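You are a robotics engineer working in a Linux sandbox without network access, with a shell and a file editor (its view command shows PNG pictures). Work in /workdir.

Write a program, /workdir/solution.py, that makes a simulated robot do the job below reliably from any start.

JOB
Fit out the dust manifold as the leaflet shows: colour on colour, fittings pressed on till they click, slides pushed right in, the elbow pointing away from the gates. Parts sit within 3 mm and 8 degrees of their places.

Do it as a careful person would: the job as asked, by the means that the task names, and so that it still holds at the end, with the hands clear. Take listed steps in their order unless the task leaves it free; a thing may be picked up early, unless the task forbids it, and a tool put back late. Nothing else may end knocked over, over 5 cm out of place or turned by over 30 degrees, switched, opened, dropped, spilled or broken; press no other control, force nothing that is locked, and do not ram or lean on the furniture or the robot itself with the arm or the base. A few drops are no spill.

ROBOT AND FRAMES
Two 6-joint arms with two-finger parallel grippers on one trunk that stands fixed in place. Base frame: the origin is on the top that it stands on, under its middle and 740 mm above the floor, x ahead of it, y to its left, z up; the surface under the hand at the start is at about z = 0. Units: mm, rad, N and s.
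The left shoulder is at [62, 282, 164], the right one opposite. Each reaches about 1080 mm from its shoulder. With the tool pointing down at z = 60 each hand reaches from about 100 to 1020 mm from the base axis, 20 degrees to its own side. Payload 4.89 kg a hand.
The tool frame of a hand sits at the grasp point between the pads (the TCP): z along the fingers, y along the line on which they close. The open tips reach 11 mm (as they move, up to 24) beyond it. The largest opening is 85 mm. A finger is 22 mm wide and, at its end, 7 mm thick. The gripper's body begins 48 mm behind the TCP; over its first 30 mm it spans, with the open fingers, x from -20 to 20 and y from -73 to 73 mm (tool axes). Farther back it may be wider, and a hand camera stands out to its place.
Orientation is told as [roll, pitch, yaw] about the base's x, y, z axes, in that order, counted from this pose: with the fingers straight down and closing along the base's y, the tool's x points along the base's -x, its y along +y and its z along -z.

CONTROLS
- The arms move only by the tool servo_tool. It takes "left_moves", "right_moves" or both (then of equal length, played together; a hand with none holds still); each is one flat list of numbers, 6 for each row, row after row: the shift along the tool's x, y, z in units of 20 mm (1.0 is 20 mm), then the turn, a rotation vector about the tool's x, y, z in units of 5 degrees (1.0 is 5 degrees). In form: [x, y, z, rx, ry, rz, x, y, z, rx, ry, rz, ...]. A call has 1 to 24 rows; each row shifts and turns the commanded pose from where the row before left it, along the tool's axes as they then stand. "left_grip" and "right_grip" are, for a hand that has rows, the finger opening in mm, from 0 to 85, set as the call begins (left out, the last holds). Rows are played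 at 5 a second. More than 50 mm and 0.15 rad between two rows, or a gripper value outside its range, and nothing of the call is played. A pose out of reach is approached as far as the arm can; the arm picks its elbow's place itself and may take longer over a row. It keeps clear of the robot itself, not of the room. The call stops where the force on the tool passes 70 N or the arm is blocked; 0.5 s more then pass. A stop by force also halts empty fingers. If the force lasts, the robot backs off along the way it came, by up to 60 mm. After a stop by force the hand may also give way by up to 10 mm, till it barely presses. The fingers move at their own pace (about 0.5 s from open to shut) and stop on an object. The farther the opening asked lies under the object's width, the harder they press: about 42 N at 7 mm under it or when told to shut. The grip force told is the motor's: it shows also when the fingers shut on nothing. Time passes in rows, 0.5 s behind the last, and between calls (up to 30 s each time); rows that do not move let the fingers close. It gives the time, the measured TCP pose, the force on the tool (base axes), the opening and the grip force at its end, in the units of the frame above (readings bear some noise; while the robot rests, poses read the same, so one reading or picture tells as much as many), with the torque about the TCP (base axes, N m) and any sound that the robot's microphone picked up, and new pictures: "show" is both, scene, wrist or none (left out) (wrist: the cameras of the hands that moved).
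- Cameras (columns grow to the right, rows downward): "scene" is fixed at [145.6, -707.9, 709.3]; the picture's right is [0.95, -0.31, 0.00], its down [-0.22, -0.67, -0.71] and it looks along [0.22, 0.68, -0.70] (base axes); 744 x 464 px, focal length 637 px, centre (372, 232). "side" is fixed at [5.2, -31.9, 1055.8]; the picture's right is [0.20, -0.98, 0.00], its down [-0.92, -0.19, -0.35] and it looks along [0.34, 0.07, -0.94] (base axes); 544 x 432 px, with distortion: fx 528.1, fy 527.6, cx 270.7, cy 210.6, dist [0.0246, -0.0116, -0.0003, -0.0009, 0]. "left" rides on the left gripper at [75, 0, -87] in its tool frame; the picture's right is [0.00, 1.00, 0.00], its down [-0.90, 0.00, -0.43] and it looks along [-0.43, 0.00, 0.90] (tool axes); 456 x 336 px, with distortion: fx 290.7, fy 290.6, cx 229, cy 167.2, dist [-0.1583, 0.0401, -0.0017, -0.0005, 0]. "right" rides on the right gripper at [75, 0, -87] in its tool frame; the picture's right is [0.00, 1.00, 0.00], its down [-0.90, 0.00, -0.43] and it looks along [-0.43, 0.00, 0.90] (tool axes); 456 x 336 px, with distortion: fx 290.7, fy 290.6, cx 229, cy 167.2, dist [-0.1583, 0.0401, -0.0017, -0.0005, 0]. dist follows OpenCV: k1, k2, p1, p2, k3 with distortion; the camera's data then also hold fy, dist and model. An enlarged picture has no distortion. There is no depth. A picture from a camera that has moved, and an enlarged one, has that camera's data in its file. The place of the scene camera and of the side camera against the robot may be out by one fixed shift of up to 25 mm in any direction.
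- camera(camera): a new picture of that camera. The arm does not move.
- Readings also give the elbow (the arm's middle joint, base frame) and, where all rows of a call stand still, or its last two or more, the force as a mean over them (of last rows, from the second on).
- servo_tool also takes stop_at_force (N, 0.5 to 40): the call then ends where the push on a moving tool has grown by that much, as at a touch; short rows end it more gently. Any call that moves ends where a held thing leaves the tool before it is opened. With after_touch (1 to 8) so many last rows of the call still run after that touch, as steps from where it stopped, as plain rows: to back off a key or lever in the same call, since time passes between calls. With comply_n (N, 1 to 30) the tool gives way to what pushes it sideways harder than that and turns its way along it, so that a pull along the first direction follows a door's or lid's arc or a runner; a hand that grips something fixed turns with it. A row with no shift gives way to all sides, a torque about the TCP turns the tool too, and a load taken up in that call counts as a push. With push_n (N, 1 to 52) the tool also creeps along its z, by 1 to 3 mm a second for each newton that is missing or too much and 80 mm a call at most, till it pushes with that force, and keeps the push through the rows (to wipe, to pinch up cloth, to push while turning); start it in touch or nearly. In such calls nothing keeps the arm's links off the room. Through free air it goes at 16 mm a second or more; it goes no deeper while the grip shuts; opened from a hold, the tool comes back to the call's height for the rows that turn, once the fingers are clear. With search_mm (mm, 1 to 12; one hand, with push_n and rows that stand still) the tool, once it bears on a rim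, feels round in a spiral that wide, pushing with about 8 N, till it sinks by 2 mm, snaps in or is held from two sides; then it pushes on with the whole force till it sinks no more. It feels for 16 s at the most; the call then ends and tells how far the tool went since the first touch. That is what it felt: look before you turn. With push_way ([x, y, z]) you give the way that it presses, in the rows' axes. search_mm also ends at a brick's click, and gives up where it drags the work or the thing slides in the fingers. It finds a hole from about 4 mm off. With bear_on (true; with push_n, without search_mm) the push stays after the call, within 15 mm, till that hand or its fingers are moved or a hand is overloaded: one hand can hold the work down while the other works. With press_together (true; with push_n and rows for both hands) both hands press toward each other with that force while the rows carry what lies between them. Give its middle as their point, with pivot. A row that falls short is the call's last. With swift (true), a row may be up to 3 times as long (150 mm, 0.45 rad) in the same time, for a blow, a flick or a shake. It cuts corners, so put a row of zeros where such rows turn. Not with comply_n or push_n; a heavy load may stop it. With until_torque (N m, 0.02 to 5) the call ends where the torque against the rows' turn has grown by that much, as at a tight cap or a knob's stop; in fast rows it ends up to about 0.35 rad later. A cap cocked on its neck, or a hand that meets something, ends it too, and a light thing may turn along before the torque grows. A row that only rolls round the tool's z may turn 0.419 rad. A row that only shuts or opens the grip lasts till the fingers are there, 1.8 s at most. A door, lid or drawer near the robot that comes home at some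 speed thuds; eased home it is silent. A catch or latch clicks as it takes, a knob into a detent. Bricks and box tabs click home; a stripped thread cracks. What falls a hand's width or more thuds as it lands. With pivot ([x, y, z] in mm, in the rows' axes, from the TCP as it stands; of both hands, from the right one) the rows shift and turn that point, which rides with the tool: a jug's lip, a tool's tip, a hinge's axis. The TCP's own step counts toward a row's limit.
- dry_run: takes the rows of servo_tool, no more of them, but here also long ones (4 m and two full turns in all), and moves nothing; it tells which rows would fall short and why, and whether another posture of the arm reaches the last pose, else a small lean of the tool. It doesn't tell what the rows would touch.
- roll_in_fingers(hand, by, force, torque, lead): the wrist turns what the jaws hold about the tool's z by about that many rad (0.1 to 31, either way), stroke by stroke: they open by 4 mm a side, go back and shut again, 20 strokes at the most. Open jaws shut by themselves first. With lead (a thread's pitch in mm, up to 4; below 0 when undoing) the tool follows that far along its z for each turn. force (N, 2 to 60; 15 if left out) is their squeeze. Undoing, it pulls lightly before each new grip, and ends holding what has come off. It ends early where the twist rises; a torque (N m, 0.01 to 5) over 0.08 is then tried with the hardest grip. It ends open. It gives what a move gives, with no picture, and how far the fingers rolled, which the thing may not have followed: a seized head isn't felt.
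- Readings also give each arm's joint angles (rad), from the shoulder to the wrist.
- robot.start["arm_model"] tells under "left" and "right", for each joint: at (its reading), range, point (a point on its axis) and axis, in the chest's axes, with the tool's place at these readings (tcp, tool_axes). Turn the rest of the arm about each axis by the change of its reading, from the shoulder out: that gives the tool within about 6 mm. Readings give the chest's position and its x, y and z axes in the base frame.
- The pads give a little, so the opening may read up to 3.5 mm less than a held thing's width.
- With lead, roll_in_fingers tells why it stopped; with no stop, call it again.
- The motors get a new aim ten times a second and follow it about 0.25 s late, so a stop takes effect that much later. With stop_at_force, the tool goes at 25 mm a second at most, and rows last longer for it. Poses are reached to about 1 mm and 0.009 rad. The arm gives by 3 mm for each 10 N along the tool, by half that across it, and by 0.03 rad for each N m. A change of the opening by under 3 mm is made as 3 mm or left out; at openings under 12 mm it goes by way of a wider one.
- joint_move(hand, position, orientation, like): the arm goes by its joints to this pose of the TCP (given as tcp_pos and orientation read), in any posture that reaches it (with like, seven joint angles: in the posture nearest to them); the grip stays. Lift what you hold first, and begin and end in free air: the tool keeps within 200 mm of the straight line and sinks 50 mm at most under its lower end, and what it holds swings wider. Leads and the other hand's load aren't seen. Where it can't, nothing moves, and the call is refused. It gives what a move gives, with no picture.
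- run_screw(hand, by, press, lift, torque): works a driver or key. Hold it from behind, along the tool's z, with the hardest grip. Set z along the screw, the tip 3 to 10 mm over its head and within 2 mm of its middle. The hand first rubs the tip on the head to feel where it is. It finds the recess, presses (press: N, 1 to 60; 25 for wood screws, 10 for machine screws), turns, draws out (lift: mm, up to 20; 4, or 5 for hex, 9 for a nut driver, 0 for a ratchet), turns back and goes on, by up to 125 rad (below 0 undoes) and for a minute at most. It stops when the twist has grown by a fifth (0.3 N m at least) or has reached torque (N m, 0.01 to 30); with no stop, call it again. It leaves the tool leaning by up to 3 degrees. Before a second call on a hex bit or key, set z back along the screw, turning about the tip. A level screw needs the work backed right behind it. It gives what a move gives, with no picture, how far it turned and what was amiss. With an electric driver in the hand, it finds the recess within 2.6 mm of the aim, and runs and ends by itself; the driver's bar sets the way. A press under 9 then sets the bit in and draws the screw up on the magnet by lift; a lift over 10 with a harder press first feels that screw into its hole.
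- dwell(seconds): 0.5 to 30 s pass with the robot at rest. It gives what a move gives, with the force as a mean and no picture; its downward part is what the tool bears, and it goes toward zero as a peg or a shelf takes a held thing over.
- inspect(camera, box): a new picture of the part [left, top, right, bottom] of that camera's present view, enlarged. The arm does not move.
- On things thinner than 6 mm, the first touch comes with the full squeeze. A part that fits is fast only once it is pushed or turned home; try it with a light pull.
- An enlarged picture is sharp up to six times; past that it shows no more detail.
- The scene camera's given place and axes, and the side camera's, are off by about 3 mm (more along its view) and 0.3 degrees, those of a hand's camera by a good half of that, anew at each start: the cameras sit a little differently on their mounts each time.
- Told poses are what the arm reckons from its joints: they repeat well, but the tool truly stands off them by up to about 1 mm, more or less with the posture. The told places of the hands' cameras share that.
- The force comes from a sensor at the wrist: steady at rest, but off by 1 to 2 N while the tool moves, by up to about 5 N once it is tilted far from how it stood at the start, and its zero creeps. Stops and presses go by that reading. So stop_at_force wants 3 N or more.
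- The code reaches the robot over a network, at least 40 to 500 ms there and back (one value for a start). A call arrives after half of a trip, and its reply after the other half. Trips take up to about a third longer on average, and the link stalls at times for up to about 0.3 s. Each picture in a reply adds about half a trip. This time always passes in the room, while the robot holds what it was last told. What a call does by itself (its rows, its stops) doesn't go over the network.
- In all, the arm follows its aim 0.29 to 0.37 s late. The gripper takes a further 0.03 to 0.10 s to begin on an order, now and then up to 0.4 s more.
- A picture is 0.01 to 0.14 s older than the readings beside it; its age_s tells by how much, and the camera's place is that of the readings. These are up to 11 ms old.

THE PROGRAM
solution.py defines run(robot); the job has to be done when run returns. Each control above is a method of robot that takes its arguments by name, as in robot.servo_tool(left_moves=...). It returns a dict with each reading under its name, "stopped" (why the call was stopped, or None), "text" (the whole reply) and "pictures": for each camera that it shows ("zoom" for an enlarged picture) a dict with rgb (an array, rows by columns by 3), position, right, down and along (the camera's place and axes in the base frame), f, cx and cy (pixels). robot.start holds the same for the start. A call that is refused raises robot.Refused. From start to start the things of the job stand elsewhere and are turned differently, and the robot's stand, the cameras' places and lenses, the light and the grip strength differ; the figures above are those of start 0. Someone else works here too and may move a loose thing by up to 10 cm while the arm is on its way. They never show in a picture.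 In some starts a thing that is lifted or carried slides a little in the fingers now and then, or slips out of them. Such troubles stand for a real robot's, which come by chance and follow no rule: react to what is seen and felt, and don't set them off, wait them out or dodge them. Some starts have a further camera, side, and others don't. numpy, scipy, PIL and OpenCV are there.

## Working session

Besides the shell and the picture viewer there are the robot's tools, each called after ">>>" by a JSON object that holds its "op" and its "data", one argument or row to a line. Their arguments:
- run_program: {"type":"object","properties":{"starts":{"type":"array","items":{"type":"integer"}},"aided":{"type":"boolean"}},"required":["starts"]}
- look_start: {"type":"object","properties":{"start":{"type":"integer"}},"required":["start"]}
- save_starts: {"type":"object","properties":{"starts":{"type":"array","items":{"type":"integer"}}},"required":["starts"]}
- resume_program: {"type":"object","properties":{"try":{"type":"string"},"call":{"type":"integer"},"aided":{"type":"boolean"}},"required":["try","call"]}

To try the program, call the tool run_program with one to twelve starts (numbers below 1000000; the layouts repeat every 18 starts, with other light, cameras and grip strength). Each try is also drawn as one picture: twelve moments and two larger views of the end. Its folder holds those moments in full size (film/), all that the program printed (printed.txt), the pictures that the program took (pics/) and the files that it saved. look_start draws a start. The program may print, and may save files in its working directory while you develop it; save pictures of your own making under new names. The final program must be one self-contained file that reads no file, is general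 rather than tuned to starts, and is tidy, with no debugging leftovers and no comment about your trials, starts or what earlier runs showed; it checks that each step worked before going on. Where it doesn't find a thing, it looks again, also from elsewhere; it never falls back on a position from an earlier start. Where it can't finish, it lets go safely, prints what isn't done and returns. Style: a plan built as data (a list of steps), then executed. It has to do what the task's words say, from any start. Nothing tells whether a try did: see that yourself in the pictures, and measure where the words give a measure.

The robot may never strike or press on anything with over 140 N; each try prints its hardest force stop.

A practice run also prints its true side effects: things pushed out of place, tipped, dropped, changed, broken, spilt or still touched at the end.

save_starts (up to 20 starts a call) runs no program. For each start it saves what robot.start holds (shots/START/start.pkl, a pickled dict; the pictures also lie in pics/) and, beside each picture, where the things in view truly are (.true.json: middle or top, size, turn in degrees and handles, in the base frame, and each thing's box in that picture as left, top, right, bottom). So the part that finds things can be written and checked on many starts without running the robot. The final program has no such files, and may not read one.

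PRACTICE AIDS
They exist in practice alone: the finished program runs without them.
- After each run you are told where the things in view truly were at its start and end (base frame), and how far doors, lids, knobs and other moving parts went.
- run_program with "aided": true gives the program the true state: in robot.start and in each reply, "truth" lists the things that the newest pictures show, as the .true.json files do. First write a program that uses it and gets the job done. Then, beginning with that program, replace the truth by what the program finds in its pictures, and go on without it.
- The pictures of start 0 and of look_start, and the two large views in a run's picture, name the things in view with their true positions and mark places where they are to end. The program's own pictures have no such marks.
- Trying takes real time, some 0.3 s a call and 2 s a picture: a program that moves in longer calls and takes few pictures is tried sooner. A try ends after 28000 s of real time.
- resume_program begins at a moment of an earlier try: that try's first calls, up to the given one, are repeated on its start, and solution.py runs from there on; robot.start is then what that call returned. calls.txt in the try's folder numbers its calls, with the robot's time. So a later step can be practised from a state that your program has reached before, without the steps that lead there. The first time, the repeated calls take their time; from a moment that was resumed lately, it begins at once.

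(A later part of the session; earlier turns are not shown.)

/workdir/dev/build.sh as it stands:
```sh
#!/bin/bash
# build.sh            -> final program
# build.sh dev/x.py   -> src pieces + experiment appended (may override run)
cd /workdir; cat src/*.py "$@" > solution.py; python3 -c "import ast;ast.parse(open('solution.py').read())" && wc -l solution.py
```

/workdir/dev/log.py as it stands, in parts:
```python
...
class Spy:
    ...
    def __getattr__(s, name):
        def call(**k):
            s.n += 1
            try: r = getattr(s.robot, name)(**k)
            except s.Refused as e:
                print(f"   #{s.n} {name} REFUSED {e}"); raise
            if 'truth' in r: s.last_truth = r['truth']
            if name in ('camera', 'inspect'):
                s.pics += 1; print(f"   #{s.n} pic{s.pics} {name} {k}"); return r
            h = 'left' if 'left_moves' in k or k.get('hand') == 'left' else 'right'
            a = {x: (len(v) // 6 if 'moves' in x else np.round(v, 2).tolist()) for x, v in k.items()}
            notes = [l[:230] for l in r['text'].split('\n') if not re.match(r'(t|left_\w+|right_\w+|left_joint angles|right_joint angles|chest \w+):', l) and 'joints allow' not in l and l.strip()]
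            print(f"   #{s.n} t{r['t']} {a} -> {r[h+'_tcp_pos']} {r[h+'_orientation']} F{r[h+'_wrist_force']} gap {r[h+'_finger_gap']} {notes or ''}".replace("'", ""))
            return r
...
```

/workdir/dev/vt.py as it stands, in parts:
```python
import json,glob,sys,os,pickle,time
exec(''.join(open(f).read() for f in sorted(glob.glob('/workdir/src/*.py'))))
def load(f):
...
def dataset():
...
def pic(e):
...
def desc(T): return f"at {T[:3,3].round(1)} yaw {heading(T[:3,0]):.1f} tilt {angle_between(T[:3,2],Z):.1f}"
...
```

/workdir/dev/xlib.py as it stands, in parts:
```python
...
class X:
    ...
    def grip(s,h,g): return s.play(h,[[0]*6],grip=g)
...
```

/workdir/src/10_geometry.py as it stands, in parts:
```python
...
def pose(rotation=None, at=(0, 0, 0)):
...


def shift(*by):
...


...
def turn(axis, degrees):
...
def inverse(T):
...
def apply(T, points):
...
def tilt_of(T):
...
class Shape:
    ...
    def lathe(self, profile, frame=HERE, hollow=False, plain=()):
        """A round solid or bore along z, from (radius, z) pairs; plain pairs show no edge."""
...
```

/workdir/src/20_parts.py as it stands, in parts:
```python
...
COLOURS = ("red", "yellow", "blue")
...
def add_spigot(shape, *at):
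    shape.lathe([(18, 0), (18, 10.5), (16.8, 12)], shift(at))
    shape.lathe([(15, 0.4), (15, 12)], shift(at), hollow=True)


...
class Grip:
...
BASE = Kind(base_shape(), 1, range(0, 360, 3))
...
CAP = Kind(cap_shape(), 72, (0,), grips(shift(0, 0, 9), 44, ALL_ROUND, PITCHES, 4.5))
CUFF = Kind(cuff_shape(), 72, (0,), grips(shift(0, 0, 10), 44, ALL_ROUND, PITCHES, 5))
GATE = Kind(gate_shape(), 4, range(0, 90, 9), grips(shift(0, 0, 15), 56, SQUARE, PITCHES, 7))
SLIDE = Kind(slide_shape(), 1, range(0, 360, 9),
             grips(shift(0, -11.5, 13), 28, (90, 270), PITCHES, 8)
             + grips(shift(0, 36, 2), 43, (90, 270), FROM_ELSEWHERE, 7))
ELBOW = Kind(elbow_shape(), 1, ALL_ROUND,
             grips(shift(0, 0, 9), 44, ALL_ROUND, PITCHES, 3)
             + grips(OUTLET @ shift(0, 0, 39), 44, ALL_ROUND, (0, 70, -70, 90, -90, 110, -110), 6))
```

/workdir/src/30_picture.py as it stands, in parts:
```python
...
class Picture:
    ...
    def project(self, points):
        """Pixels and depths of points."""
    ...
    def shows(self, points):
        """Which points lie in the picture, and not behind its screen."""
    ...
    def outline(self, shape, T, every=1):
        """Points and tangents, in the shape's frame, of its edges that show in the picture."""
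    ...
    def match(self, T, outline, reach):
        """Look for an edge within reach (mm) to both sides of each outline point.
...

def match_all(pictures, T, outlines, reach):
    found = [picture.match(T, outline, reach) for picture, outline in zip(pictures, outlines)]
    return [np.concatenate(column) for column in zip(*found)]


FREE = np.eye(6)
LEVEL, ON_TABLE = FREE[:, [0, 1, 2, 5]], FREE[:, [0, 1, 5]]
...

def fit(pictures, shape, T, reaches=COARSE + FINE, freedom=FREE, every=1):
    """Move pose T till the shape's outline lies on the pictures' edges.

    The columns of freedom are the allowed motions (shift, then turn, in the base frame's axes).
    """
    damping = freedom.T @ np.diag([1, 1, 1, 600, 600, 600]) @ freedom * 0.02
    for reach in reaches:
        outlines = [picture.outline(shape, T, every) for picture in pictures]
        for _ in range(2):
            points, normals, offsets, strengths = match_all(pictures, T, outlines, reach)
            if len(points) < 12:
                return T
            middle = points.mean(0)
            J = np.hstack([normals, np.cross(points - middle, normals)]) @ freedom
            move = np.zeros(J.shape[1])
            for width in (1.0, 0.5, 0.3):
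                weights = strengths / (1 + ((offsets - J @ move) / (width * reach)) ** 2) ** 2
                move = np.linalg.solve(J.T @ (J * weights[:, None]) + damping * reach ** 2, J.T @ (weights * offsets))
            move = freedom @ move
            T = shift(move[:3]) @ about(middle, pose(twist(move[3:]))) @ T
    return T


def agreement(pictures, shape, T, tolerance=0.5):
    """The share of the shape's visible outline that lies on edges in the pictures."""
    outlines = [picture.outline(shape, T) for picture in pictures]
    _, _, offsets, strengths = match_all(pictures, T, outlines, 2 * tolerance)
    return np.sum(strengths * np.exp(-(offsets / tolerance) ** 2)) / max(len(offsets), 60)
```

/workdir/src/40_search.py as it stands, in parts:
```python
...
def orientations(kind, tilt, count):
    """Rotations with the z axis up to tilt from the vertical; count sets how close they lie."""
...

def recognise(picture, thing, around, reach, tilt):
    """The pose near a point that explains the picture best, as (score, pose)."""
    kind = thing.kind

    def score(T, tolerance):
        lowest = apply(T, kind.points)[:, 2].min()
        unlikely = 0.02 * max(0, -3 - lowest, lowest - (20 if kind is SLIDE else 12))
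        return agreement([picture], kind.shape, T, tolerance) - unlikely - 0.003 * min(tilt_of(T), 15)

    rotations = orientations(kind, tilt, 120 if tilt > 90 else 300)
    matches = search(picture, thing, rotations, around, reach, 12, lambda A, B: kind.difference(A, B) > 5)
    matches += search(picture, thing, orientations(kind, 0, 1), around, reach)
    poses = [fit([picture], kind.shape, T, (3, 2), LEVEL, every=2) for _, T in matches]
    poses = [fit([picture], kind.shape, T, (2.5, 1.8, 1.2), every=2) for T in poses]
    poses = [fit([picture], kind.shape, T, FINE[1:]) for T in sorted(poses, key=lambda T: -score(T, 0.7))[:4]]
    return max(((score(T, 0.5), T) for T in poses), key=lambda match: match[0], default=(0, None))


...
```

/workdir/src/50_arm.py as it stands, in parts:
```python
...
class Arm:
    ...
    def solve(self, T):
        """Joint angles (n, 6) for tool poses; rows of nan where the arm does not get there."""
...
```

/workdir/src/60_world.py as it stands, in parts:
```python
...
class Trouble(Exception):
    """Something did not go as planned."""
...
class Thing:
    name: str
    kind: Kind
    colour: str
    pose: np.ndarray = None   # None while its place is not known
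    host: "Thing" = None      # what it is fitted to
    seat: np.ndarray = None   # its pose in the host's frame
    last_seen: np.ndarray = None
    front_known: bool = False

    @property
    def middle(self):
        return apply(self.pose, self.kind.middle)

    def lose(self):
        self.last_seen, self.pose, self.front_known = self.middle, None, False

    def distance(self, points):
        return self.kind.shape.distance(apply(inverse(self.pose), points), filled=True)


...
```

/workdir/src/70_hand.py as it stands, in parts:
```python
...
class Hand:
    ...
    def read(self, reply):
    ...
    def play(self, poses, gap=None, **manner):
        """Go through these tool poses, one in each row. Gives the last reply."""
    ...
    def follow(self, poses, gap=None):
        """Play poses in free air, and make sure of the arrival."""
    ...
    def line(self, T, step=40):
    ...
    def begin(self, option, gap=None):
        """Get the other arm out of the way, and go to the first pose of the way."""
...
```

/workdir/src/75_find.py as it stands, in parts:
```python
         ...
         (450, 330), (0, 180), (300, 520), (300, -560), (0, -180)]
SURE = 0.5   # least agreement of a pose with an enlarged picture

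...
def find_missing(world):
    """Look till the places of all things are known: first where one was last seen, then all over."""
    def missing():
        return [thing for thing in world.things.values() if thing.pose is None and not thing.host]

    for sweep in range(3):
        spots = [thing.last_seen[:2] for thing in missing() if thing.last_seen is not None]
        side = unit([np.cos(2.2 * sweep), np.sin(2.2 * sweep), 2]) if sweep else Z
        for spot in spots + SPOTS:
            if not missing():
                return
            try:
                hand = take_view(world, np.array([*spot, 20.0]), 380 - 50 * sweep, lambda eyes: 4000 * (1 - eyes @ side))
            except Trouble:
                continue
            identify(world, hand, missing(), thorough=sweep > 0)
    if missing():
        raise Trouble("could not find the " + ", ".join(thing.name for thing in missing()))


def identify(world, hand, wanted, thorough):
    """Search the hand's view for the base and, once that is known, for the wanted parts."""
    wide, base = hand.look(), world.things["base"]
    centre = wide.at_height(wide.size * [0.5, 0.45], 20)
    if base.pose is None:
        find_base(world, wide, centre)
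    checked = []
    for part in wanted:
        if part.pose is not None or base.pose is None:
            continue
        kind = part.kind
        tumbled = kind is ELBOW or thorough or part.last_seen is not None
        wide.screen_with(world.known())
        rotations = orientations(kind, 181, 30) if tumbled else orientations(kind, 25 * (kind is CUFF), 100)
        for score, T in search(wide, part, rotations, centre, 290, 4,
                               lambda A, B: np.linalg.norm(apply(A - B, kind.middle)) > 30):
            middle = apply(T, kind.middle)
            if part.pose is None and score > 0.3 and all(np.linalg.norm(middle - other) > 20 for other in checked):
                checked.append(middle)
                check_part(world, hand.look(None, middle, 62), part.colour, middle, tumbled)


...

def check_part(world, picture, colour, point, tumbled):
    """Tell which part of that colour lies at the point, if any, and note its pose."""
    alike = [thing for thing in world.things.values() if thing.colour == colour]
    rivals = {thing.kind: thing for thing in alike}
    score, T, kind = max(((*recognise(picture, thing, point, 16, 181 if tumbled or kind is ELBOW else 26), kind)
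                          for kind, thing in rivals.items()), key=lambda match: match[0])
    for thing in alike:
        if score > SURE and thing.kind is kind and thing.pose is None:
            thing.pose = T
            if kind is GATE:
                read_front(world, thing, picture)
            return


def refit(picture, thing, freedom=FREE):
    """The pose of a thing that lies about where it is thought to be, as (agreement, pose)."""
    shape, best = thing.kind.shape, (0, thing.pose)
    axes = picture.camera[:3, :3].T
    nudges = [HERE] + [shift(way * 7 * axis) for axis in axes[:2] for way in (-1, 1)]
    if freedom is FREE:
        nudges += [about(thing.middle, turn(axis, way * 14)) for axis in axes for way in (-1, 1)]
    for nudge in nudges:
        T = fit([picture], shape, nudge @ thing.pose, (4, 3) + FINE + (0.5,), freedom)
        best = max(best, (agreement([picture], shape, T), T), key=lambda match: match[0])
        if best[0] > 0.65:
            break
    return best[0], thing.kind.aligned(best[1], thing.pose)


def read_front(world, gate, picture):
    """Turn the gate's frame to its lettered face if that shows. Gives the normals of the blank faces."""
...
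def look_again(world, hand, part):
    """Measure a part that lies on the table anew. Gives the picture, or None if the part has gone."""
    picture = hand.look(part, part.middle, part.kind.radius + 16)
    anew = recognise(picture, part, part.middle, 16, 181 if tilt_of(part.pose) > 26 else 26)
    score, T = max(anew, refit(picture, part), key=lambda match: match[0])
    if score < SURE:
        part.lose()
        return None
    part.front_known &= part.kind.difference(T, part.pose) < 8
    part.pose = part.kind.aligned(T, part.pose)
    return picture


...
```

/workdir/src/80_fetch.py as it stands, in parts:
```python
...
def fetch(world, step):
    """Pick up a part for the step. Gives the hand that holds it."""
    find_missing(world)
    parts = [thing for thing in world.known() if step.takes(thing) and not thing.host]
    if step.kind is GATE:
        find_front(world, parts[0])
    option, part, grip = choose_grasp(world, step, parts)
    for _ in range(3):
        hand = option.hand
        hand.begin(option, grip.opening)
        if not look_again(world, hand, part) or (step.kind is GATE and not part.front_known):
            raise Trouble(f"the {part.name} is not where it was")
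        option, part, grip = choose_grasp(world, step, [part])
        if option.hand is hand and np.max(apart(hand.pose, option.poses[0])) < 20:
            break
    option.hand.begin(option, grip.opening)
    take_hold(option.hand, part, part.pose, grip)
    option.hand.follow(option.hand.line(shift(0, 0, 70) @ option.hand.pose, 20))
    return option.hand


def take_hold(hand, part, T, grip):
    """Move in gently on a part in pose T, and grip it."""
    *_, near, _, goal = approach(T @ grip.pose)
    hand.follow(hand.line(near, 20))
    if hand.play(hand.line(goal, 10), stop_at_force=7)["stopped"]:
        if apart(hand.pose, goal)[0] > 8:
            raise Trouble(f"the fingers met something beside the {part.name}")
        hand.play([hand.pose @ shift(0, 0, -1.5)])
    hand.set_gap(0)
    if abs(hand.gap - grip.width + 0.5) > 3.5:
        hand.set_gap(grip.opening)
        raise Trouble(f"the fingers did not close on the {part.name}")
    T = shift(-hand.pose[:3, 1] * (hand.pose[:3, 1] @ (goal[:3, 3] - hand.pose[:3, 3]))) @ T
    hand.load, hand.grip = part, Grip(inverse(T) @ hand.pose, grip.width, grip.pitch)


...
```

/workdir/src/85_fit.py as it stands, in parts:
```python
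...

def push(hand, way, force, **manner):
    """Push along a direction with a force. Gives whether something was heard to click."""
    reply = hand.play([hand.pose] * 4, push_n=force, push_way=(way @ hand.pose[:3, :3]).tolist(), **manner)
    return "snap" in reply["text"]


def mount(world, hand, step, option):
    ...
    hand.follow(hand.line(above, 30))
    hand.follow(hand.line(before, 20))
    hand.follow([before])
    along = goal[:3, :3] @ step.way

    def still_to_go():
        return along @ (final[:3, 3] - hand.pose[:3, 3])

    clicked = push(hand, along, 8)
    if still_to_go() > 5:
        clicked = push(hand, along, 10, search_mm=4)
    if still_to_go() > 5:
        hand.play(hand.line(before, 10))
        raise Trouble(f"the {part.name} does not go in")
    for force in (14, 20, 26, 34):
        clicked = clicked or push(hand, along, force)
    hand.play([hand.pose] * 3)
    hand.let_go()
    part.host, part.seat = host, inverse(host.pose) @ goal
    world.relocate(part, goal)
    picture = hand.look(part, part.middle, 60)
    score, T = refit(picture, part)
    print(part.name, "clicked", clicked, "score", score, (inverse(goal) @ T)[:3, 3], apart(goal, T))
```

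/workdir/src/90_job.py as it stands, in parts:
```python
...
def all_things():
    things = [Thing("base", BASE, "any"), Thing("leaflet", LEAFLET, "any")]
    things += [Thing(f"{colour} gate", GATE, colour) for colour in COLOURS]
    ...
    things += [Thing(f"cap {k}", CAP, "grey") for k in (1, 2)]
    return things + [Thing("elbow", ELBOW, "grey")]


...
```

```bash
cd /workdir && ls runs/013_start1/pics | grep png | tail -8 | tr '\n' ' '; ls runs/013_start10/pics | grep png | tail -3| tr '\n' ' '; python3 tmp/mont.py tmp/a.png 4 0.75 $(ls runs/013_start1/pics/*.png | tail -6) $(ls runs/013_start10/pics/*.png | tail -2); grep -n "the right to" runs/013_start1/log.txt | cut -c250-600; grep -n "cap 1\|cap 2" runs/013_start1/log.txt | head -8 | cut -c1-150;  sed -n '/== STEP left cap/,/== STEP elbow/p' runs/013_start10/log.txt | grep "push_n\|refit\|choose" | sed 's/\[left_mean.*\]\(, heard\)/\1/; s/\[left_mean.*//' | cut -c1-200
```

```text
038_right.png 039_zoom.png 043_zoom.png 050_zoom.png 053_right.png 054_zoom.png 067_zoom.png 069_zoom.png 078_zoom.png 089_zoom.png 091_zoom.png t tool went since the first touch: [1.2, -1.2, 0.7], stopped in row 4 (right hand): it sank and bears again, or is held from two sides; the commanded pose is now the measured one]
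19: > recognise: cap 2 0.21 [ 3.529e+02 -2.710e+02 -2.000e-01] yaw 0.4 tilt 7.5 (0.1s)
23: > recognise: cap 2 0.24 [ 286.4 -247.    13.7] yaw -6.6 tilt 22.8 (0.2s)
27: > recognise: cap 2 0.24 [ 187.6 -240.8    5.9] yaw -1.6 tilt 10.1 (0.2s)
31: > recognise: cap 2 0.17 [342.7 175.3  18. ] yaw -5.3 tilt 37.8 (0.3s)
35: > recognise: cap 2 0.24 [250.2 197.5  29.1] yaw 141.7 tilt 94.8 (0.2s)
39: > recognise: cap 2 0.17 [ 335.2 -218.2   44.8] yaw -13.2 tilt 124.5 (0.3s)
43: > recognise: cap 2 0.79 [279.4 187.7  28.5] yaw -4.3 tilt 118.8 (0.2s)
49: > recognise: cap 2 0.70 [ 263.  -337.6   12.6] yaw 2.4 tilt 1.4 (0.1s)
 > choose_grasp: cap 1 right pitch 15 w 44 cost 1559 [ 1.4  5.2 29.1] yaw 75.0 tilt 165.0 (0.9s)
 > refit: cap 1 0.79 [ 266.5 -337.6    7.9] yaw 0.6 tilt 0.7 moved [-1.7 -2.6 -0.1] 1.3deg (0.0s)
 > choose_grasp: cap 1 right pitch 15 w 44 cost 745 [ 1.4  5.2 29.1] yaw 75.0 tilt 165.0 (0.5s)
 > refit: cap 1 0.83 [ 266.5 -336.6   78.5] yaw 1.1 tilt 1.0 moved [0.1 0.3 1. ] 1.3deg (0.0s)
 > refit: base 0.77 [269.5  53.2  -1.3] yaw 175.3 tilt 0.0 moved [-0.1 -1.2 -1.3] 0.1deg (0.1s)
 > refit: cap 1 0.85 [364.8 -12.9 150.4] yaw 55.0 tilt 0.3 moved [ 0.2  0.2 -0.4] 0.1deg (0.0s)
   #46 t75.8 {right_moves: 4, push_n: 8, push_way: [0.27, -0.03, 0.96]} -> [350.7, 1.2, 96.9] [0.026, -0.276, -0.873] F[0.3, 0.4, 0.5] gap 43.7 
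   #47 t80.6 {right_moves: 4, push_n: 10, push_way: [0.27, -0.03, 0.96], search_mm: 4} -> [350.7, 2.3, 90.0] [0.012, -0.285, -0.869] F[-0.2, 0.5, 1.1] gap 43.7 , heard: snap, stopped in row 4 (right h
 > refit: cap 1 0.80 [354.4  -1.1  61.5] yaw 55.5 tilt 1.7 moved [-0.9  0.9  0.8] 1.7deg (0.0s)
 > choose_grasp: cap 2 right pitch 30 w 44 cost 1605 [ 3.1 11.4 29.5] yaw 75.0 tilt 150.0 (0.4s)
 > refit: cap 2 0.78 [ 187.  -357.5    7.5] yaw -6.1 tilt 0.8 moved [-2.6 -3.6 -0.7] 2.0deg (0.0s)
 > choose_grasp: cap 2 right pitch 30 w 44 cost 1075 [ 3.1 11.4 29.5] yaw 75.0 tilt 150.0 (0.5s)
 > refit: cap 2 0.79 [ 187.5 -356.5   78.9] yaw -3.6 tilt 0.8 moved [ 0.4 -0.2  0.3] 1.1deg (0.0s)
 > refit: base 0.59 [268.6  54.5  -0.5] yaw 175.4 tilt 0.0 moved [-0.9  1.3  0.8] 0.1deg (0.7s)
 > refit: cap 2 0.80 [173.   19.  150.3] yaw 55.5 tilt 0.6 moved [ 0.5 -0.6 -0.4] 0.7deg (0.0s)
   #66 t107.7 {right_moves: 4, push_n: 8, push_way: [0.5, 0.01, 0.87]} -> [166.7, 23.1, 99.8] [-0.01, -0.52, -0.871] F[0.0, 0.4, 0.9] gap 43.9 
   #67 t110.8 {right_moves: 4, push_n: 10, push_way: [0.5, 0.01, 0.87], search_mm: 4} -> [166.6, 22.8, 90.5] [-0.009, -0.522, -0.873] F[-0.3, 0.1, 2.5] gap 43.9 , heard: snap, stopped in row 4 (right 
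 > refit: cap 2 0.85 [175.   13.5  61.7] yaw 55.7 tilt 1.0 moved [-0.1 -0.3  0.1] 1.0deg (0.0s)
```

View /workdir/tmp/a.png

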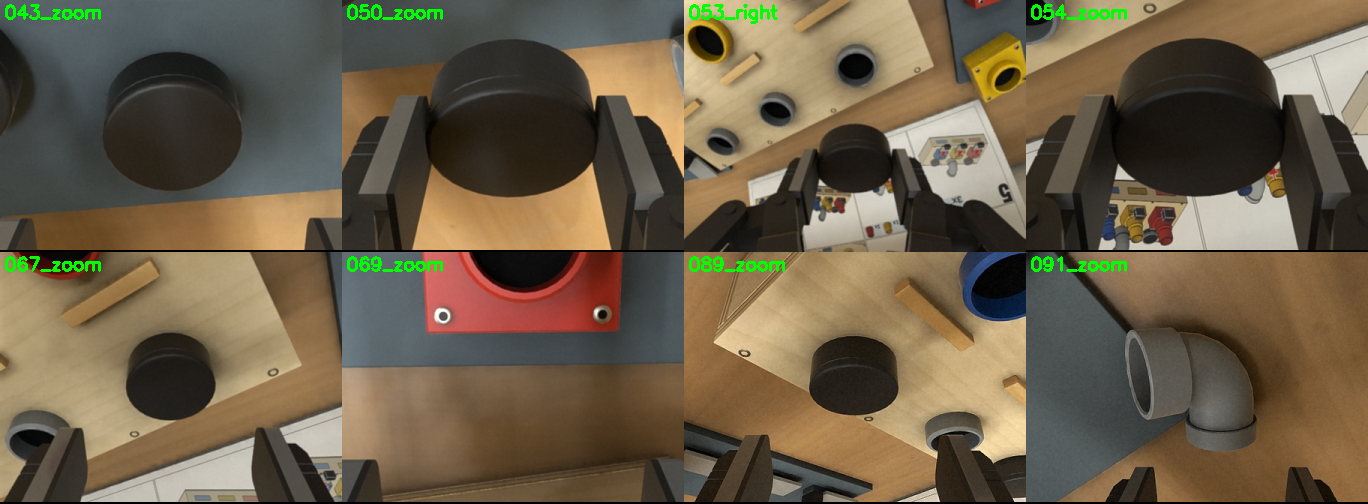

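```bash
cd /workdir && cat > dev/t1.py <<'E'
exec(open('/workdir/dev/vt.py').read())
p=load('/workdir/runs/013_start1/pics/053_right')
T=shift(258.8,-15,2.7)@turn(Z,-86)
T=fit([p],BASE.shape,T,(3,2,1.4,1,.7,.5),LEVEL); print(desc(T),agreement([p],BASE.shape,T))
o=p.outline(BASE.shape,T); pts,n,off,st=p.match(T,o,1.5)
im=cv2.resize(np.clip(p.rgb[...,::-1],0,255).astype(np.uint8),None,fx=4,fy=4,interpolation=cv2.INTER_CUBIC)
for u,w in zip(p.project(pts)[0],st*np.exp(-(off/.5)**2)):
    u=((u+.5)*4-.5); cv2.circle(im,(int(u[0]*16),int(u[1]*16)),24,(0,255,0) if w>.5 else (0,0,255),-1,cv2.LINE_AA,4)
cv2.imwrite('/workdir/tmp/a.png',im[:880,:1400])
E
python3 dev/t1.py
```

```text
at [258.8 -15.    2.7] yaw -86.0 tilt 0.0 0.5863499097789879
```

View /workdir/tmp/a.png

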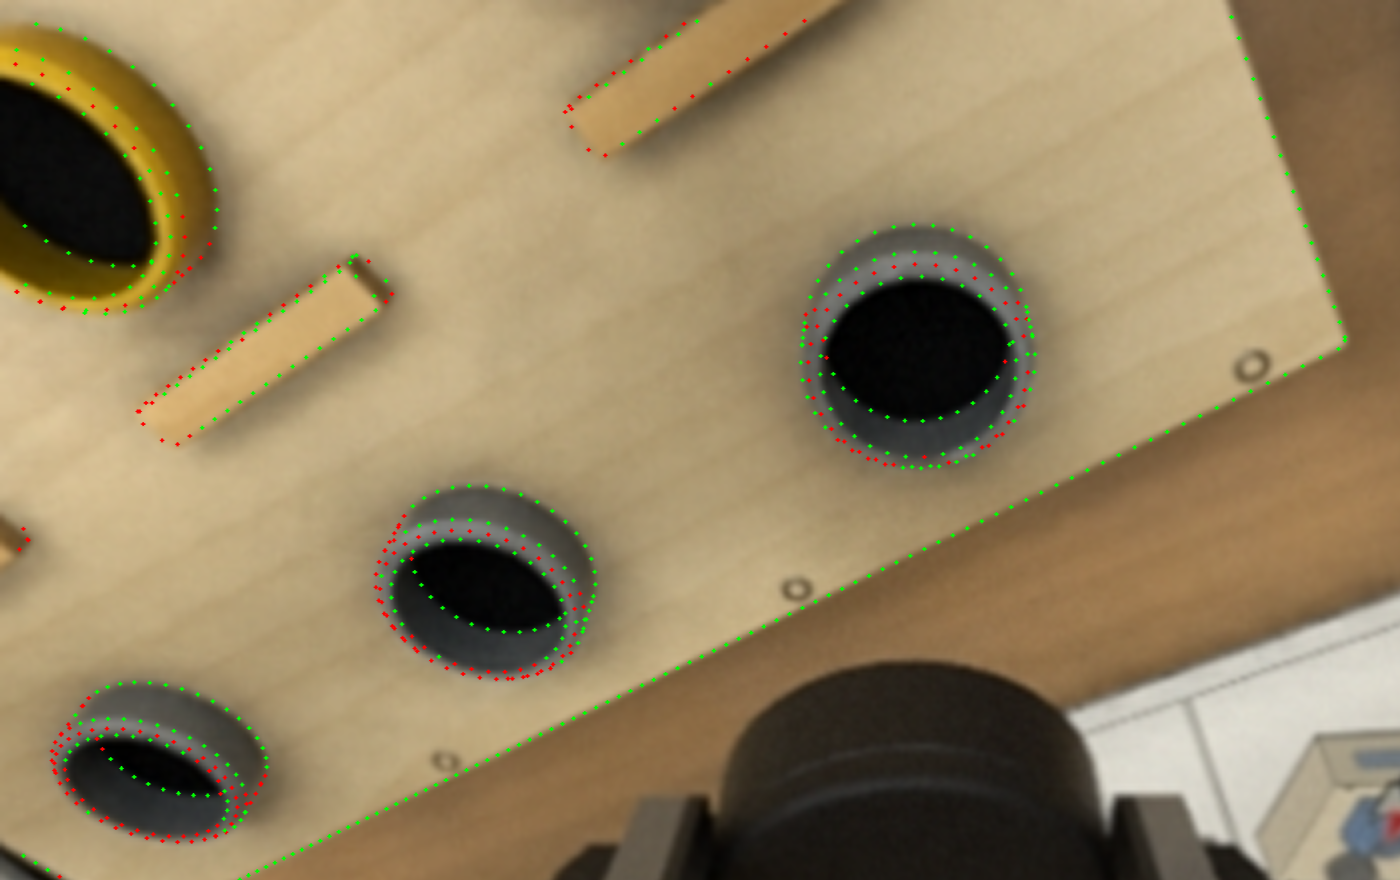

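```bash
cd /workdir && python3 - <<'E'
p='src/30_picture.py'; s=open(p).read()
a=s.index('def agreement')
s=s[:a]+'''def agreement(picture, shape, T, tolerance=0.5):
    """The share of the shape's outline that lies on edges, with weight on its worst direction."""
    _, normals, offsets, strengths = picture.match(T, picture.outline(shape, T), 2 * tolerance)
    hits, flat = strengths * np.exp(-(offsets / tolerance) ** 2), normals @ picture.camera[:3, :2]
    shares = np.linalg.eigvals(np.linalg.solve(flat.T @ flat + 3 * np.eye(2), flat.T @ (flat * hits[:, None]))).real
    return 0.75 * shares.min() + 0.25 * shares.max()
'''
s=s.replace('''def match_all(pictures, T, outlines, reach):
    found = [picture.match(T, outline, reach) for picture, outline in zip(pictures, outlines)]
    return [np.concatenate(column) for column in zip(*found)]


''','')
s=s.replace("def fit(pictures,","def fit(picture,").replace("on the pictures' edges","on the picture's edges")
s=s.replace("outlines = [picture.outline(shape, T, every) for picture in pictures]","outline = picture.outline(shape, T, every)")
s=s.replace("match_all(pictures, T, outlines, reach)","picture.match(T, outline, reach)")
open(p,'w').write(s)
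import re,glob
for p in glob.glob('src/*.py'):
    s=open(p).read(); s2=s.replace("fit([picture],","fit(picture,").replace("agreement([picture],","agreement(picture,")
    if s2!=s: open(p,'w').write(s2)
p='src/20_parts.py'; s=open(p).read()
s=s.replace("shape.lathe([(18, 0), (18, 10.5), (16.8, 12)], shift(at))","shape.lathe([(18, 0), (18, 10.6), (16.8, 12)], shift(at), plain=(2,))")
open(p,'w').write(s)
p='src/40_search.py'; s=open(p).read()
s=s.replace('''def recognise(picture, thing, around, reach, tilt):
    """The pose near a point that explains the picture best, as (score, pose)."""
    kind = thing.kind
''','''def recognise(picture, thing, around):
    """The pose near a point that explains the picture best, as (score, pose)."""
    kind, reach = thing.kind, 16
''')
s=s.replace('''        lowest = apply(T, kind.points)[:, 2].min()
''','''        points = apply(T, kind.points)
        lowest, in_sight = points[:, 2].min(), min(1, picture.shows(points).mean() / 0.75)
''')
s=s.replace("return agreement(picture, kind.shape, T, tolerance) - unlikely","return in_sight * agreement(picture, kind.shape, T, tolerance) - unlikely")
s=s.replace("rotations = orientations(kind, tilt, 120 if tilt > 90 else 300)","rotations = orientations(kind, 181, 120) if thing.tumbled else orientations(kind, 26, 300)")
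open(p,'w').write(s)
p='src/60_world.py'; s=open(p).read()
s=s.replace('''    pose: np.ndarray = None   # None while''','''    tumbled: bool = False     # whether it may lie any way up
    pose: np.ndarray = None   # None while''')
s=s.replace("self.last_seen, self.pose, self.front_known = self.middle, None, False","self.last_seen, self.pose, self.front_known, self.tumbled = self.middle, None, False, True")
open(p,'w').write(s)
p='src/90_job.py'; s=open(p).read()
s=s.replace('Thing("elbow", ELBOW, "grey")','Thing("elbow", ELBOW, "grey", tumbled=True)')
open(p,'w').write(s)
p='src/75_find.py'; s=open(p).read()
s=s.replace('''            identify(world, hand, missing(), thorough=sweep > 0)
''','''            identify(world, hand, missing())
        for thing in missing():
            thing.tumbled = True
''')
s=s.replace("def identify(world, hand, wanted, thorough):","def identify(world, hand, wanted):")
s=s.replace('''        tumbled = kind is ELBOW or thorough or part.last_seen is not None
''','').replace("if tumbled else","if part.tumbled else").replace("part.colour, middle, tumbled)","part.colour, middle)")
a=s.index('def check_part'); b=s.index('def refit')
s=s[:a]+'''def check_part(world, picture, colour, point):
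    """Tell which part of that colour lies at the point, if any, and note its pose."""
    alike = [thing for thing in world.things.values() if thing.colour == colour]
    rivals = {thing.kind: thing for thing in sorted(alike, key=lambda thing: (thing.pose is None, thing.tumbled))}
    score, T, part = max(((*recognise(picture, thing, point), thing) for thing in rivals.values()),
                         key=lambda match: match[0])
    if score > SURE and part.pose is None and not part.host:
        part.pose, part.tumbled = T, part.kind is ELBOW or tilt_of(T) > 26
        if part.kind is GATE:
            read_front(world, part, picture)


'''+s[b:]
s=s.replace("recognise(picture, part, part.middle, 16, 181 if tilt_of(part.pose) > 26 else 26)","recognise(picture, part, part.middle)")
open(p,'w').write(s)
E
cat > dev/s7.py <<'E'
exec(open('/workdir/dev/vt.py').read())
KIND={'slide':SLIDE,'cap':CAP,'gate':GATE,'cuff':CUFF,'elbow':ELBOW}
res=[]
for k,d in list(dataset().items())[int(sys.argv[1])::2]:
    for e in d:
        if e['tag']!='zoom': continue
        t=e['thing']; n=t['name']; kind=KIND[n.split()[-1]]; col=n.split()[0] if n.split()[0] in COLOURS else 'grey'
        p=pic(e); c=np.array(t['centre'],float); row=[]
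        for K in ([GATE,CUFF] if col!='grey' else [SLIDE,CAP,ELBOW]):
            s,T=recognise(p,Thing('x',K,col,tumbled=K is ELBOW),c)
            if K is kind: good=s; err=np.linalg.norm(apply(T,K.middle)[:2]-c[:2]) if T is not None else 99
            else: row.append(s)
        s2=max(recognise(p,Thing('x',K,col,tumbled=True),c+[50,0,0])[0] for K in ([CUFF] if col!='grey' else [CAP,SLIDE]))
        res.append((n.split()[-1],good,err,max(row),s2,k))
for n in KIND:
    r=np.array([x[1:] for x in res if x[0]==n]); print(n,len(r),'true',np.percentile(r[:,0],[0,10,25,50]).round(2),'err',np.percentile(r[:,1],[50,90,100]).round(1),'wrong',np.percentile(r[:,2],[50,90,100]).round(2),'off',np.percentile(r[:,3],[50,90,100]).round(2))
E
export OMP_NUM_THREADS=1 OPENBLAS_NUM_THREADS=1; (python3 dev/s7.py 0 > tmp/o0 2>&1 & python3 dev/s7.py 1 > tmp/o1 2>&1; wait); cat tmp/o0 tmp/o1
```

```text
slide 38 true [0.52 0.69 0.73 0.81] err [1.7 3.1 3.7] wrong [0.46 0.53 0.56] off [0.36 0.47 0.59]
cap 27 true [0.56 0.59 0.63 0.7 ] err [1.1 3.1 5.9] wrong [0.3  0.42 0.45] off [0.19 0.53 0.61]
gate 31 true [0.69 0.74 0.76 0.8 ] err [1.2 3.1 3.6] wrong [0.24 0.31 0.37] off [0.17 0.22 0.3 ]
cuff 19 true [0.52 0.54 0.57 0.63] err [1.9 4.6 5.2] wrong [0.22 0.28 0.35] off [0.   0.09 0.12]
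elbow 14 true [0.4  0.61 0.62 0.64] err [1.6 3.6 4.1] wrong [0.32 0.46 0.59] off [0.19 0.26 0.36]
slide 32 true [0.52 0.68 0.75 0.8 ] err [1.5 2.4 3.4] wrong [0.46 0.51 0.54] off [0.35 0.46 0.51]
cap 24 true [0.54 0.61 0.67 0.72] err [1.8 2.7 3.3] wrong [0.29 0.39 0.45] off [0.19 0.23 0.36]
gate 30 true [0.71 0.73 0.75 0.8 ] err [1.8 2.4 2.6] wrong [0.24 0.3  0.4 ] off [0.15 0.27 0.43]
cuff 21 true [0.54 0.58 0.61 0.65] err [1.8 3.4 4.8] wrong [0.22 0.28 0.35] off [0.   0.08 0.11]
elbow 11 true [0.51 0.57 0.59 0.62] err [2.4 2.9 5.2] wrong [0.27 0.33 0.41] off [0.18 0.28 0.3 ]
```

```bash
cd /workdir && python3 - <<'E'
p='src/40_search.py'; s=open(p).read()
s=s.replace('''        return in_sight * agreement(picture, kind.shape, T, tolerance) - unlikely - 0.003 * min(tilt_of(T), 15)
''','''        unlikely += 0 if kind is ELBOW else np.interp(tilt_of(T), [0, 15, 26, 40], [0, 0.045, 0.045, 0.1])
        return in_sight * agreement(picture, kind.shape, T, tolerance) - unlikely
''')
open(p,'w').write(s)
p='src/75_find.py'; s=open(p).read()
s=s.replace("SURE = 0.5 ","SURE = 0.47 ")
open(p,'w').write(s)
p='src/80_fetch.py'; s=open(p).read()
s=s.replace('''            break
    option.hand.begin(option, grip.opening)
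    take_hold(option.hand, part, part.pose, grip)
    option.hand.follow(option.hand.line(shift(0, 0, 70) @ option.hand.pose, 20))
    return option.hand
''','''            take_hold(hand, part, part.pose, grip)
            hand.follow(hand.line(shift(0, 0, 70) @ hand.pose, 20))
            return hand
    raise Trouble(f"could not settle on a grip for the {part.name}")
''')
s=s.replace("hand.follow(hand.line(near, 20))","hand.follow(hand.line(near, 20), grip.opening)")
s=s.replace("if abs(hand.gap - grip.width + 0.5) > 3.5:","if not -7 < hand.gap - grip.width < 3:")
s=s.replace("Grip(inverse(T) @ hand.pose, grip.width, grip.pitch)","Grip(inverse(T) @ hand.pose, hand.gap, grip.pitch)")
open(p,'w').write(s)
p='src/85_fit.py'; s=open(p).read()
s=s.replace('''def push(hand, way, force, **manner):''','''def push(hand, way, force, rows=5, **manner):''').replace("[hand.pose] * 4, push_n","[hand.pose] * rows, push_n")
s=s.replace("clicked = push(hand, along, 8)","clicked = push(hand, along, 8, rows=int(6 + step.depth / 3))")
s=s.replace('''    hand.play([hand.pose] * 3)
''','''    push(hand, along, 2, rows=4)
''')
open(p,'w').write(s)
p='dev/log.py'; s=open(p).read()
s=s.replace("and 'joints allow' not in l","and 'joints allow' not in l and 'mean force' not in l")
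open(p,'w').write(s)
E
dev/build.sh dev/log.py
```

```text
1621 solution.py
```

>>> {"op": "run_program", "data": {
  "starts": [1,10]
}}

```text
start 1: the program ran to its end; ended at 368 s after 208 calls; force stops 0; side effects: duct slide1 is still touched; picture: runs/014_start1/film.png
truly, at the start (base frame, mm): manifold base middle [261.0, -15.0, 37.0], turned -86.0 degrees; gate slide middle [186.0, -238.0, 29.0], turned -97.0 degrees; gate slide middle [274.0, -249.0, 29.0], turned -97.0 degrees; gate slide middle [361.0, -260.0, 29.0], turned -97.0 degrees; red blast gate middle [285.0, 225.0, 29.0], turned -94.0 degrees; red hose cuff middle [371.0, 342.0, 34.0], turned 79.0 degrees; yellow blast gate middle [394.0, 215.0, 29.0], turned 102.0 degrees; yellow hose cuff middle [107.0, 285.0, 25.0], turned 20.0 degrees; blue blast gate middle [163.0, 212.0, 29.0], turned 41.0 degrees; blue hose cuff middle [279.0, 359.0, 34.0], turned -13.0 degrees; outlet elbow middle [358.0, -406.0, 27.0], turned -62.0 degrees; blanking cap middle [200.0, -306.0, 18.0], turned -108.0 degrees; blanking cap middle [263.0, -339.0, 18.0], turned -97.0 degrees; leaflet middle [542.0, -13.0, 133.0], turned -90.0 degrees; slide board middle [269.0, -294.0, 9.0], turned -97.0 degrees; gate board middle [288.0, 270.0, 5.0], turned -94.0 degrees
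truly, at the end (base frame, mm): manifold base middle [294.0, -18.0, 37.0], turned -94.0 degrees; gate slide middle [253.0, 74.0, 91.0], turned -90.0 degrees; gate slide middle [174.0, -110.0, 178.0], turned -86.0 degrees; gate slide middle [361.0, -260.0, 29.0], turned -97.0 degrees; red blast gate middle [263.0, 74.0, 83.0], turned -91.0 degrees; red hose cuff middle [371.0, 342.0, 34.0], turned 79.0 degrees; yellow blast gate middle [258.0, -16.0, 82.0], turned -94.0 degrees; yellow hose cuff middle [107.0, 285.0, 25.0], turned 20.0 degrees; blue blast gate middle [252.0, -105.0, 82.0], turned -94.0 degrees; blue hose cuff middle [279.0, 359.0, 34.0], turned -13.0 degrees; outlet elbow middle [351.0, -22.0, 97.0], turned -93.0 degrees; blanking cap middle [336.0, -111.0, 71.0], turned -81.0 degrees; blanking cap middle [347.0, 69.0, 71.0], turned -29.0 degrees; slide board middle [269.0, -294.0, 9.0], turned -97.0 degrees; leaflet middle [542.0, -13.0, 133.0], turned -90.0 degrees
slide 1 clicked False score 0.04798019524157249 [ 0.22052613 -6.46550904  2.08977337] (np.float64(6.798425674810891), np.float64(3.970134790514092))
Traceback (most recent call last):
<run_path>.Trouble: the base is not where it was

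start 10: the program ran to its end; ended at 153 s after 92 calls; force stops 0; side effects: duct elbow is still touched; picture: runs/014_start10/film.png
truly, at the start (base frame, mm): manifold base middle [268.0, 53.0, 37.0], turned 175.0 degrees; gate slide middle [187.0, -265.0, 29.0], turned -90.0 degrees; gate slide middle [275.0, -265.0, 29.0], turned -90.0 degrees; gate slide middle [363.0, -265.0, 29.0], turned -90.0 degrees; red blast gate middle [275.0, 225.0, 29.0], turned -90.0 degrees; red hose cuff middle [412.0, 316.0, 31.0], turned 99.0 degrees; yellow blast gate middle [377.0, 242.0, 29.0], turned 17.0 degrees; yellow hose cuff middle [183.0, 329.0, 34.0], turned -156.0 degrees; blue blast gate middle [154.0, 225.0, 29.0], turned -165.0 degrees; blue hose cuff middle [272.0, 341.0, 34.0], turned -4.0 degrees; outlet elbow middle [416.0, -381.0, 23.0], turned -15.0 degrees; blanking cap middle [187.0, -355.0, 18.0], turned -90.0 degrees; blanking cap middle [266.0, -336.0, 18.0], turned 134.0 degrees; leaflet middle [555.0, -47.0, 133.0], turned -89.0 degrees; slide board middle [275.0, -310.0, 9.0], turned -90.0 degrees; gate board middle [275.0, 270.0, 5.0], turned -90.0 degrees
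truly, at the end (base frame, mm): manifold base middle [268.0, 54.0, 37.0], turned 175.0 degrees; gate slide middle [186.0, -265.0, 29.0], turned -90.0 degrees; gate slide middle [274.0, -265.0, 29.0], turned -90.0 degrees; gate slide middle [362.0, -265.0, 29.0], turned -90.0 degrees; red blast gate middle [275.0, 225.0, 29.0], turned -90.0 degrees; red hose cuff middle [412.0, 316.0, 31.0], turned 99.0 degrees; yellow blast gate middle [377.0, 242.0, 29.0], turned 17.0 degrees; yellow hose cuff middle [183.0, 329.0, 34.0], turned -156.0 degrees; blue blast gate middle [154.0, 225.0, 29.0], turned -165.0 degrees; blue hose cuff middle [272.0, 341.0, 34.0], turned -4.0 degrees; outlet elbow middle [334.0, -66.0, 179.0], turned 175.0 degrees; blanking cap middle [174.0, 13.0, 71.0], turned -31.0 degrees; blanking cap middle [353.0, -2.0, 71.0], turned -161.0 degrees; leaflet middle [555.0, -47.0, 133.0], turned -89.0 degrees; slide board middle [275.0, -310.0, 9.0], turned -90.0 degrees; gate board middle [275.0, 270.0, 5.0], turned -90.0 degrees
cap 1 clicked True score 0.777188172532542 [0.31326632 0.19630132 0.04741639] (np.float64(0.37271746748654533), np.float64(1.0957413345517755))
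Traceback (most recent call last):
<run_path>.Trouble: the base is not where it was
```

```bash
cd /workdir; grep "clicked" runs/014_start1/log.txt | cut -c1-110; grep "push_n" runs/014_start1/log.txt | sed 's/push_way: \[[^]]*\]//; s/_moves//' | cut -c1-190 | tail -28; sed -n '/== STEP slide in the red/,/== STEP slide in the yel/p' runs/014_start1/log.txt | grep -v push_n | cut -c1-170 | tail -12; tail -12 runs/014_start10/log.txt | grep refit
```

```text
cap 2 clicked True score 0.7041018618874519 [-0.52490661 -1.52787684 -0.96621445] (np.float64(1.88241997067122
cap 1 clicked True score 0.6968176504435075 [-0.34567922 -0.21797724 -0.09599196] (np.float64(0.41978882308888
elbow clicked False score 0.5669117810194415 [-0.27348681 -0.10128901  1.93545693] (np.float64(1.9573063161676
red gate clicked True score 0.8142942253847689 [-0.12998036 -0.004868    0.01736342] (np.float64(0.13122530063
yellow gate clicked True score 0.8106161923891716 [-0.12103216  0.57256639  0.44692992] (np.float64(0.73636092
blue gate clicked True score 0.7347195294844118 [0.08077438 0.10729153 0.19049145] (np.float64(0.2330728772765
slide 1 clicked False score 0.04798019524157249 [ 0.22052613 -6.46550904  2.08977337] (np.float64(6.7984256748
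   #65 t114.1 {right: 4, push_n: 2, } -> [315.6, -93.5, 94.9] [0.005, -0.278, -1.753] F[-3.3, -0.4, 3.4] gap 43.7 
   #94 t168.6 {left: 10, push_n: 8, } -> [345.8, -10.8, 127.2] [0.009, 0.023, 0.07] F[1.6, 1.4, 7.9] gap 38.9 
   #95 t170.6 {left: 5, push_n: 14, } -> [347.1, -10.6, 125.7] [0.01, 0.021, 0.068] F[3.5, 2.3, 12.3] gap 38.9 
   #96 t172.6 {left: 5, push_n: 20, } -> [348.1, -10.7, 125.1] [0.01, 0.014, 0.068] F[5.8, 2.2, 18.9] gap 38.9 
   #97 t174.5 {left: 5, push_n: 26, } -> [349.3, -10.8, 124.1] [0.01, 0.014, 0.064] F[8.3, 2.8, 24.8] gap 38.9 
   #98 t176.5 {left: 5, push_n: 34, } -> [352.0, -11.6, 120.4] [0.004, 0.005, 0.066] F[14.6, 2.9, 29.4] gap 38.9 
   #99 t178.1 {left: 4, push_n: 2, } -> [348.7, -11.7, 121.4] [0.006, 0.005, 0.072] F[9.3, -1.7, 3.7] gap 38.9 
   #119 t208.9 {left: 10, push_n: 8, } -> [218.3, 69.2, 94.4] [-0.002, 0.0, 1.632] F[-0.7, 1.9, 6.4] gap 56.1 
   #120 t210.9 {left: 5, push_n: 14, } -> [218.4, 69.1, 94.3] [-0.002, 0.0, 1.632] F[-2.1, 3.4, 14.6] gap 56.1 
   #121 t212.8 {left: 5, push_n: 20, } -> [218.1, 69.5, 93.3] [-0.002, 0.0, 1.632] F[-3.3, 5.9, 16.9] gap 56.1 [heard: snap]
   #122 t214.6 {left: 4, push_n: 2, } -> [218.1, 69.4, 93.3] [-0.002, 0.0, 1.632] F[1.2, 4.7, 1.2] gap 56.1 
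   #144 t255.1 {left: 10, push_n: 8, } -> [224.2, -19.8, 94.5] [0.009, 0.0, 1.634] F[0.2, 1.8, 6.1] gap 56.1 
   #145 t257.1 {left: 5, push_n: 14, } -> [224.3, -19.9, 94.4] [0.009, -0.002, 1.634] F[-1.1, 3.6, 13.6] gap 56.1 
   #146 t259.1 {left: 5, push_n: 20, } -> [224.4, -19.9, 94.3] [0.009, -0.002, 1.634] F[-2.0, 4.7, 19.3] gap 56.1 
   #147 t261.0 {left: 5, push_n: 26, } -> [224.0, -19.3, 93.5] [0.009, 0.0, 1.635] F[-2.9, 6.3, 24.8] gap 56.1 [heard: snap]
   #148 t262.7 {left: 4, push_n: 2, } -> [224.0, -19.3, 93.5] [0.009, 0.0, 1.635] F[1.1, 0.4, 1.2] gap 56.1 
   #165 t289.7 {left: 10, push_n: 8, } -> [223.3, -108.6, 95.0] [-0.002, -0.26, 0.054] F[0.4, 2.5, 7.7] gap 56.1 
   #166 t291.6 {left: 5, push_n: 14, } -> [223.4, -108.7, 94.9] [-0.002, -0.262, 0.054] F[0.0, 3.7, 12.6] gap 56.1 
   #167 t293.5 {left: 5, push_n: 20, } -> [223.4, -108.8, 94.8] [-0.002, -0.263, 0.054] F[-0.7, 5.2, 19.3] gap 56.1 
   #168 t295.4 {left: 5, push_n: 26, } -> [223.0, -108.2, 93.7] [-0.002, -0.263, 0.054] F[-1.2, 7.5, 27.0] gap 56.1 [heard: snap]
   #169 t297.2 {left: 4, push_n: 2, } -> [223.1, -108.2, 93.7] [0.0, -0.264, 0.053] F[1.0, 3.3, 1.4] gap 56.1 
   #190 t335.2 {left: 22, push_n: 8, } -> [158.1, 68.5, 112.1] [0.005, 0.255, -3.084] F[0.1, 0.2, 0.2] gap 27.9 
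   #191 t341.6 {left: 5, push_n: 10, , search_mm: 4} -> [180.0, 70.0, 115.4] [-0.009, 0.22, -3.094] F[0.0, -1.0, -0.3] gap 27.9 [the left tool went since the first touch: [7.8, 1.1, 3.1], he
   #192 t343.6 {left: 5, push_n: 14, } -> [184.4, 70.3, 116.6] [-0.012, 0.211, -3.098] F[-8.1, 1.9, 2.7] gap 27.9 
   #193 t345.4 {left: 5, push_n: 20, } -> [191.9, 71.1, 116.8] [-0.012, 0.211, -3.1] F[-8.2, 2.1, 2.2] gap 27.9 
   #194 t347.4 {left: 5, push_n: 26, } -> [203.5, 71.9, 116.8] [-0.01, 0.213, -3.106] F[-9.3, 2.3, 3.9] gap 27.9 
   #195 t349.3 {left: 5, push_n: 34, } -> [219.5, 72.4, 117.1] [-0.01, 0.213, -3.114] F[-9.7, 0.7, 4.8] gap 28.3 
   #196 t351.0 {left: 4, push_n: 2, } -> [219.0, 72.3, 116.6] [-0.011, 0.221, -3.11] F[-0.3, 0.6, 0.0] gap 28.3 
 > refit: red gate 0.76 [218.2  72.   64.2] yaw -86.6 tilt 0.0 moved [0.3 0.2 0. ] 0.3deg (0.0s)
   #186 pic62 inspect {'camera': 'left', 'box': [75, 35, 383, 262]}
 > refit: slide 1 0.88 [146.6 -24.1 168.1] yaw -86.3 tilt 0.2 moved [0.  0.3 0.2] 0.3deg (0.0s)
   #187 t326.9 {left_moves: 4} -> [116.9, 66.2, 200.6] [-0.005, 0.248, -3.096] F[0.7, 0.2, 0.4] gap 27.9 
   #188 t328.8 {left_moves: 5} -> [117.9, 65.4, 113.2] [0.005, 0.255, -3.093] F[1.0, 0.3, 0.0] gap 27.9 
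   #189 t329.9 {left_moves: 1} -> [118.2, 66.7, 112.1] [0.005, 0.255, -3.084] F[0.6, 0.0, 0.4] gap 27.9 
   #197 t352.3 {left_moves: 1, left_grip: 40.9} -> [219.9, 72.2, 116.6] [-0.011, 0.221, -3.093] F[0.2, -0.4, 0.3] gap 40.7 
   #198 t354.1 {left_moves: 4} -> [205.0, 71.3, 179.7] [-0.011, 0.221, -3.093] F[0.6, -0.2, -0.8] gap 40.7 
   #199 pic63 inspect {'camera': 'left', 'box': [110, 91, 352, 269]}
 > refit: slide 1 0.05 [182.3  69.7  82.8] yaw -84.4 tilt 3.3 moved [-6.4 -0.6  2.1] 4.0deg (0.2s)
slide 1 clicked False score 0.04798019524157249 [ 0.22052613 -6.46550904  2.08977337] (np.float64(6.798425674810891), np.float64(3.970134790514092))
== STEP slide in the yellow gate
```

```bash
cd /workdir && python3 tmp/mont.py tmp/a.png 4 0.75 $(ls runs/014_start1/pics/*.png | tail -7) $(ls runs/014_start10/pics/*.png | tail -1)
```

```text
(no output)
```

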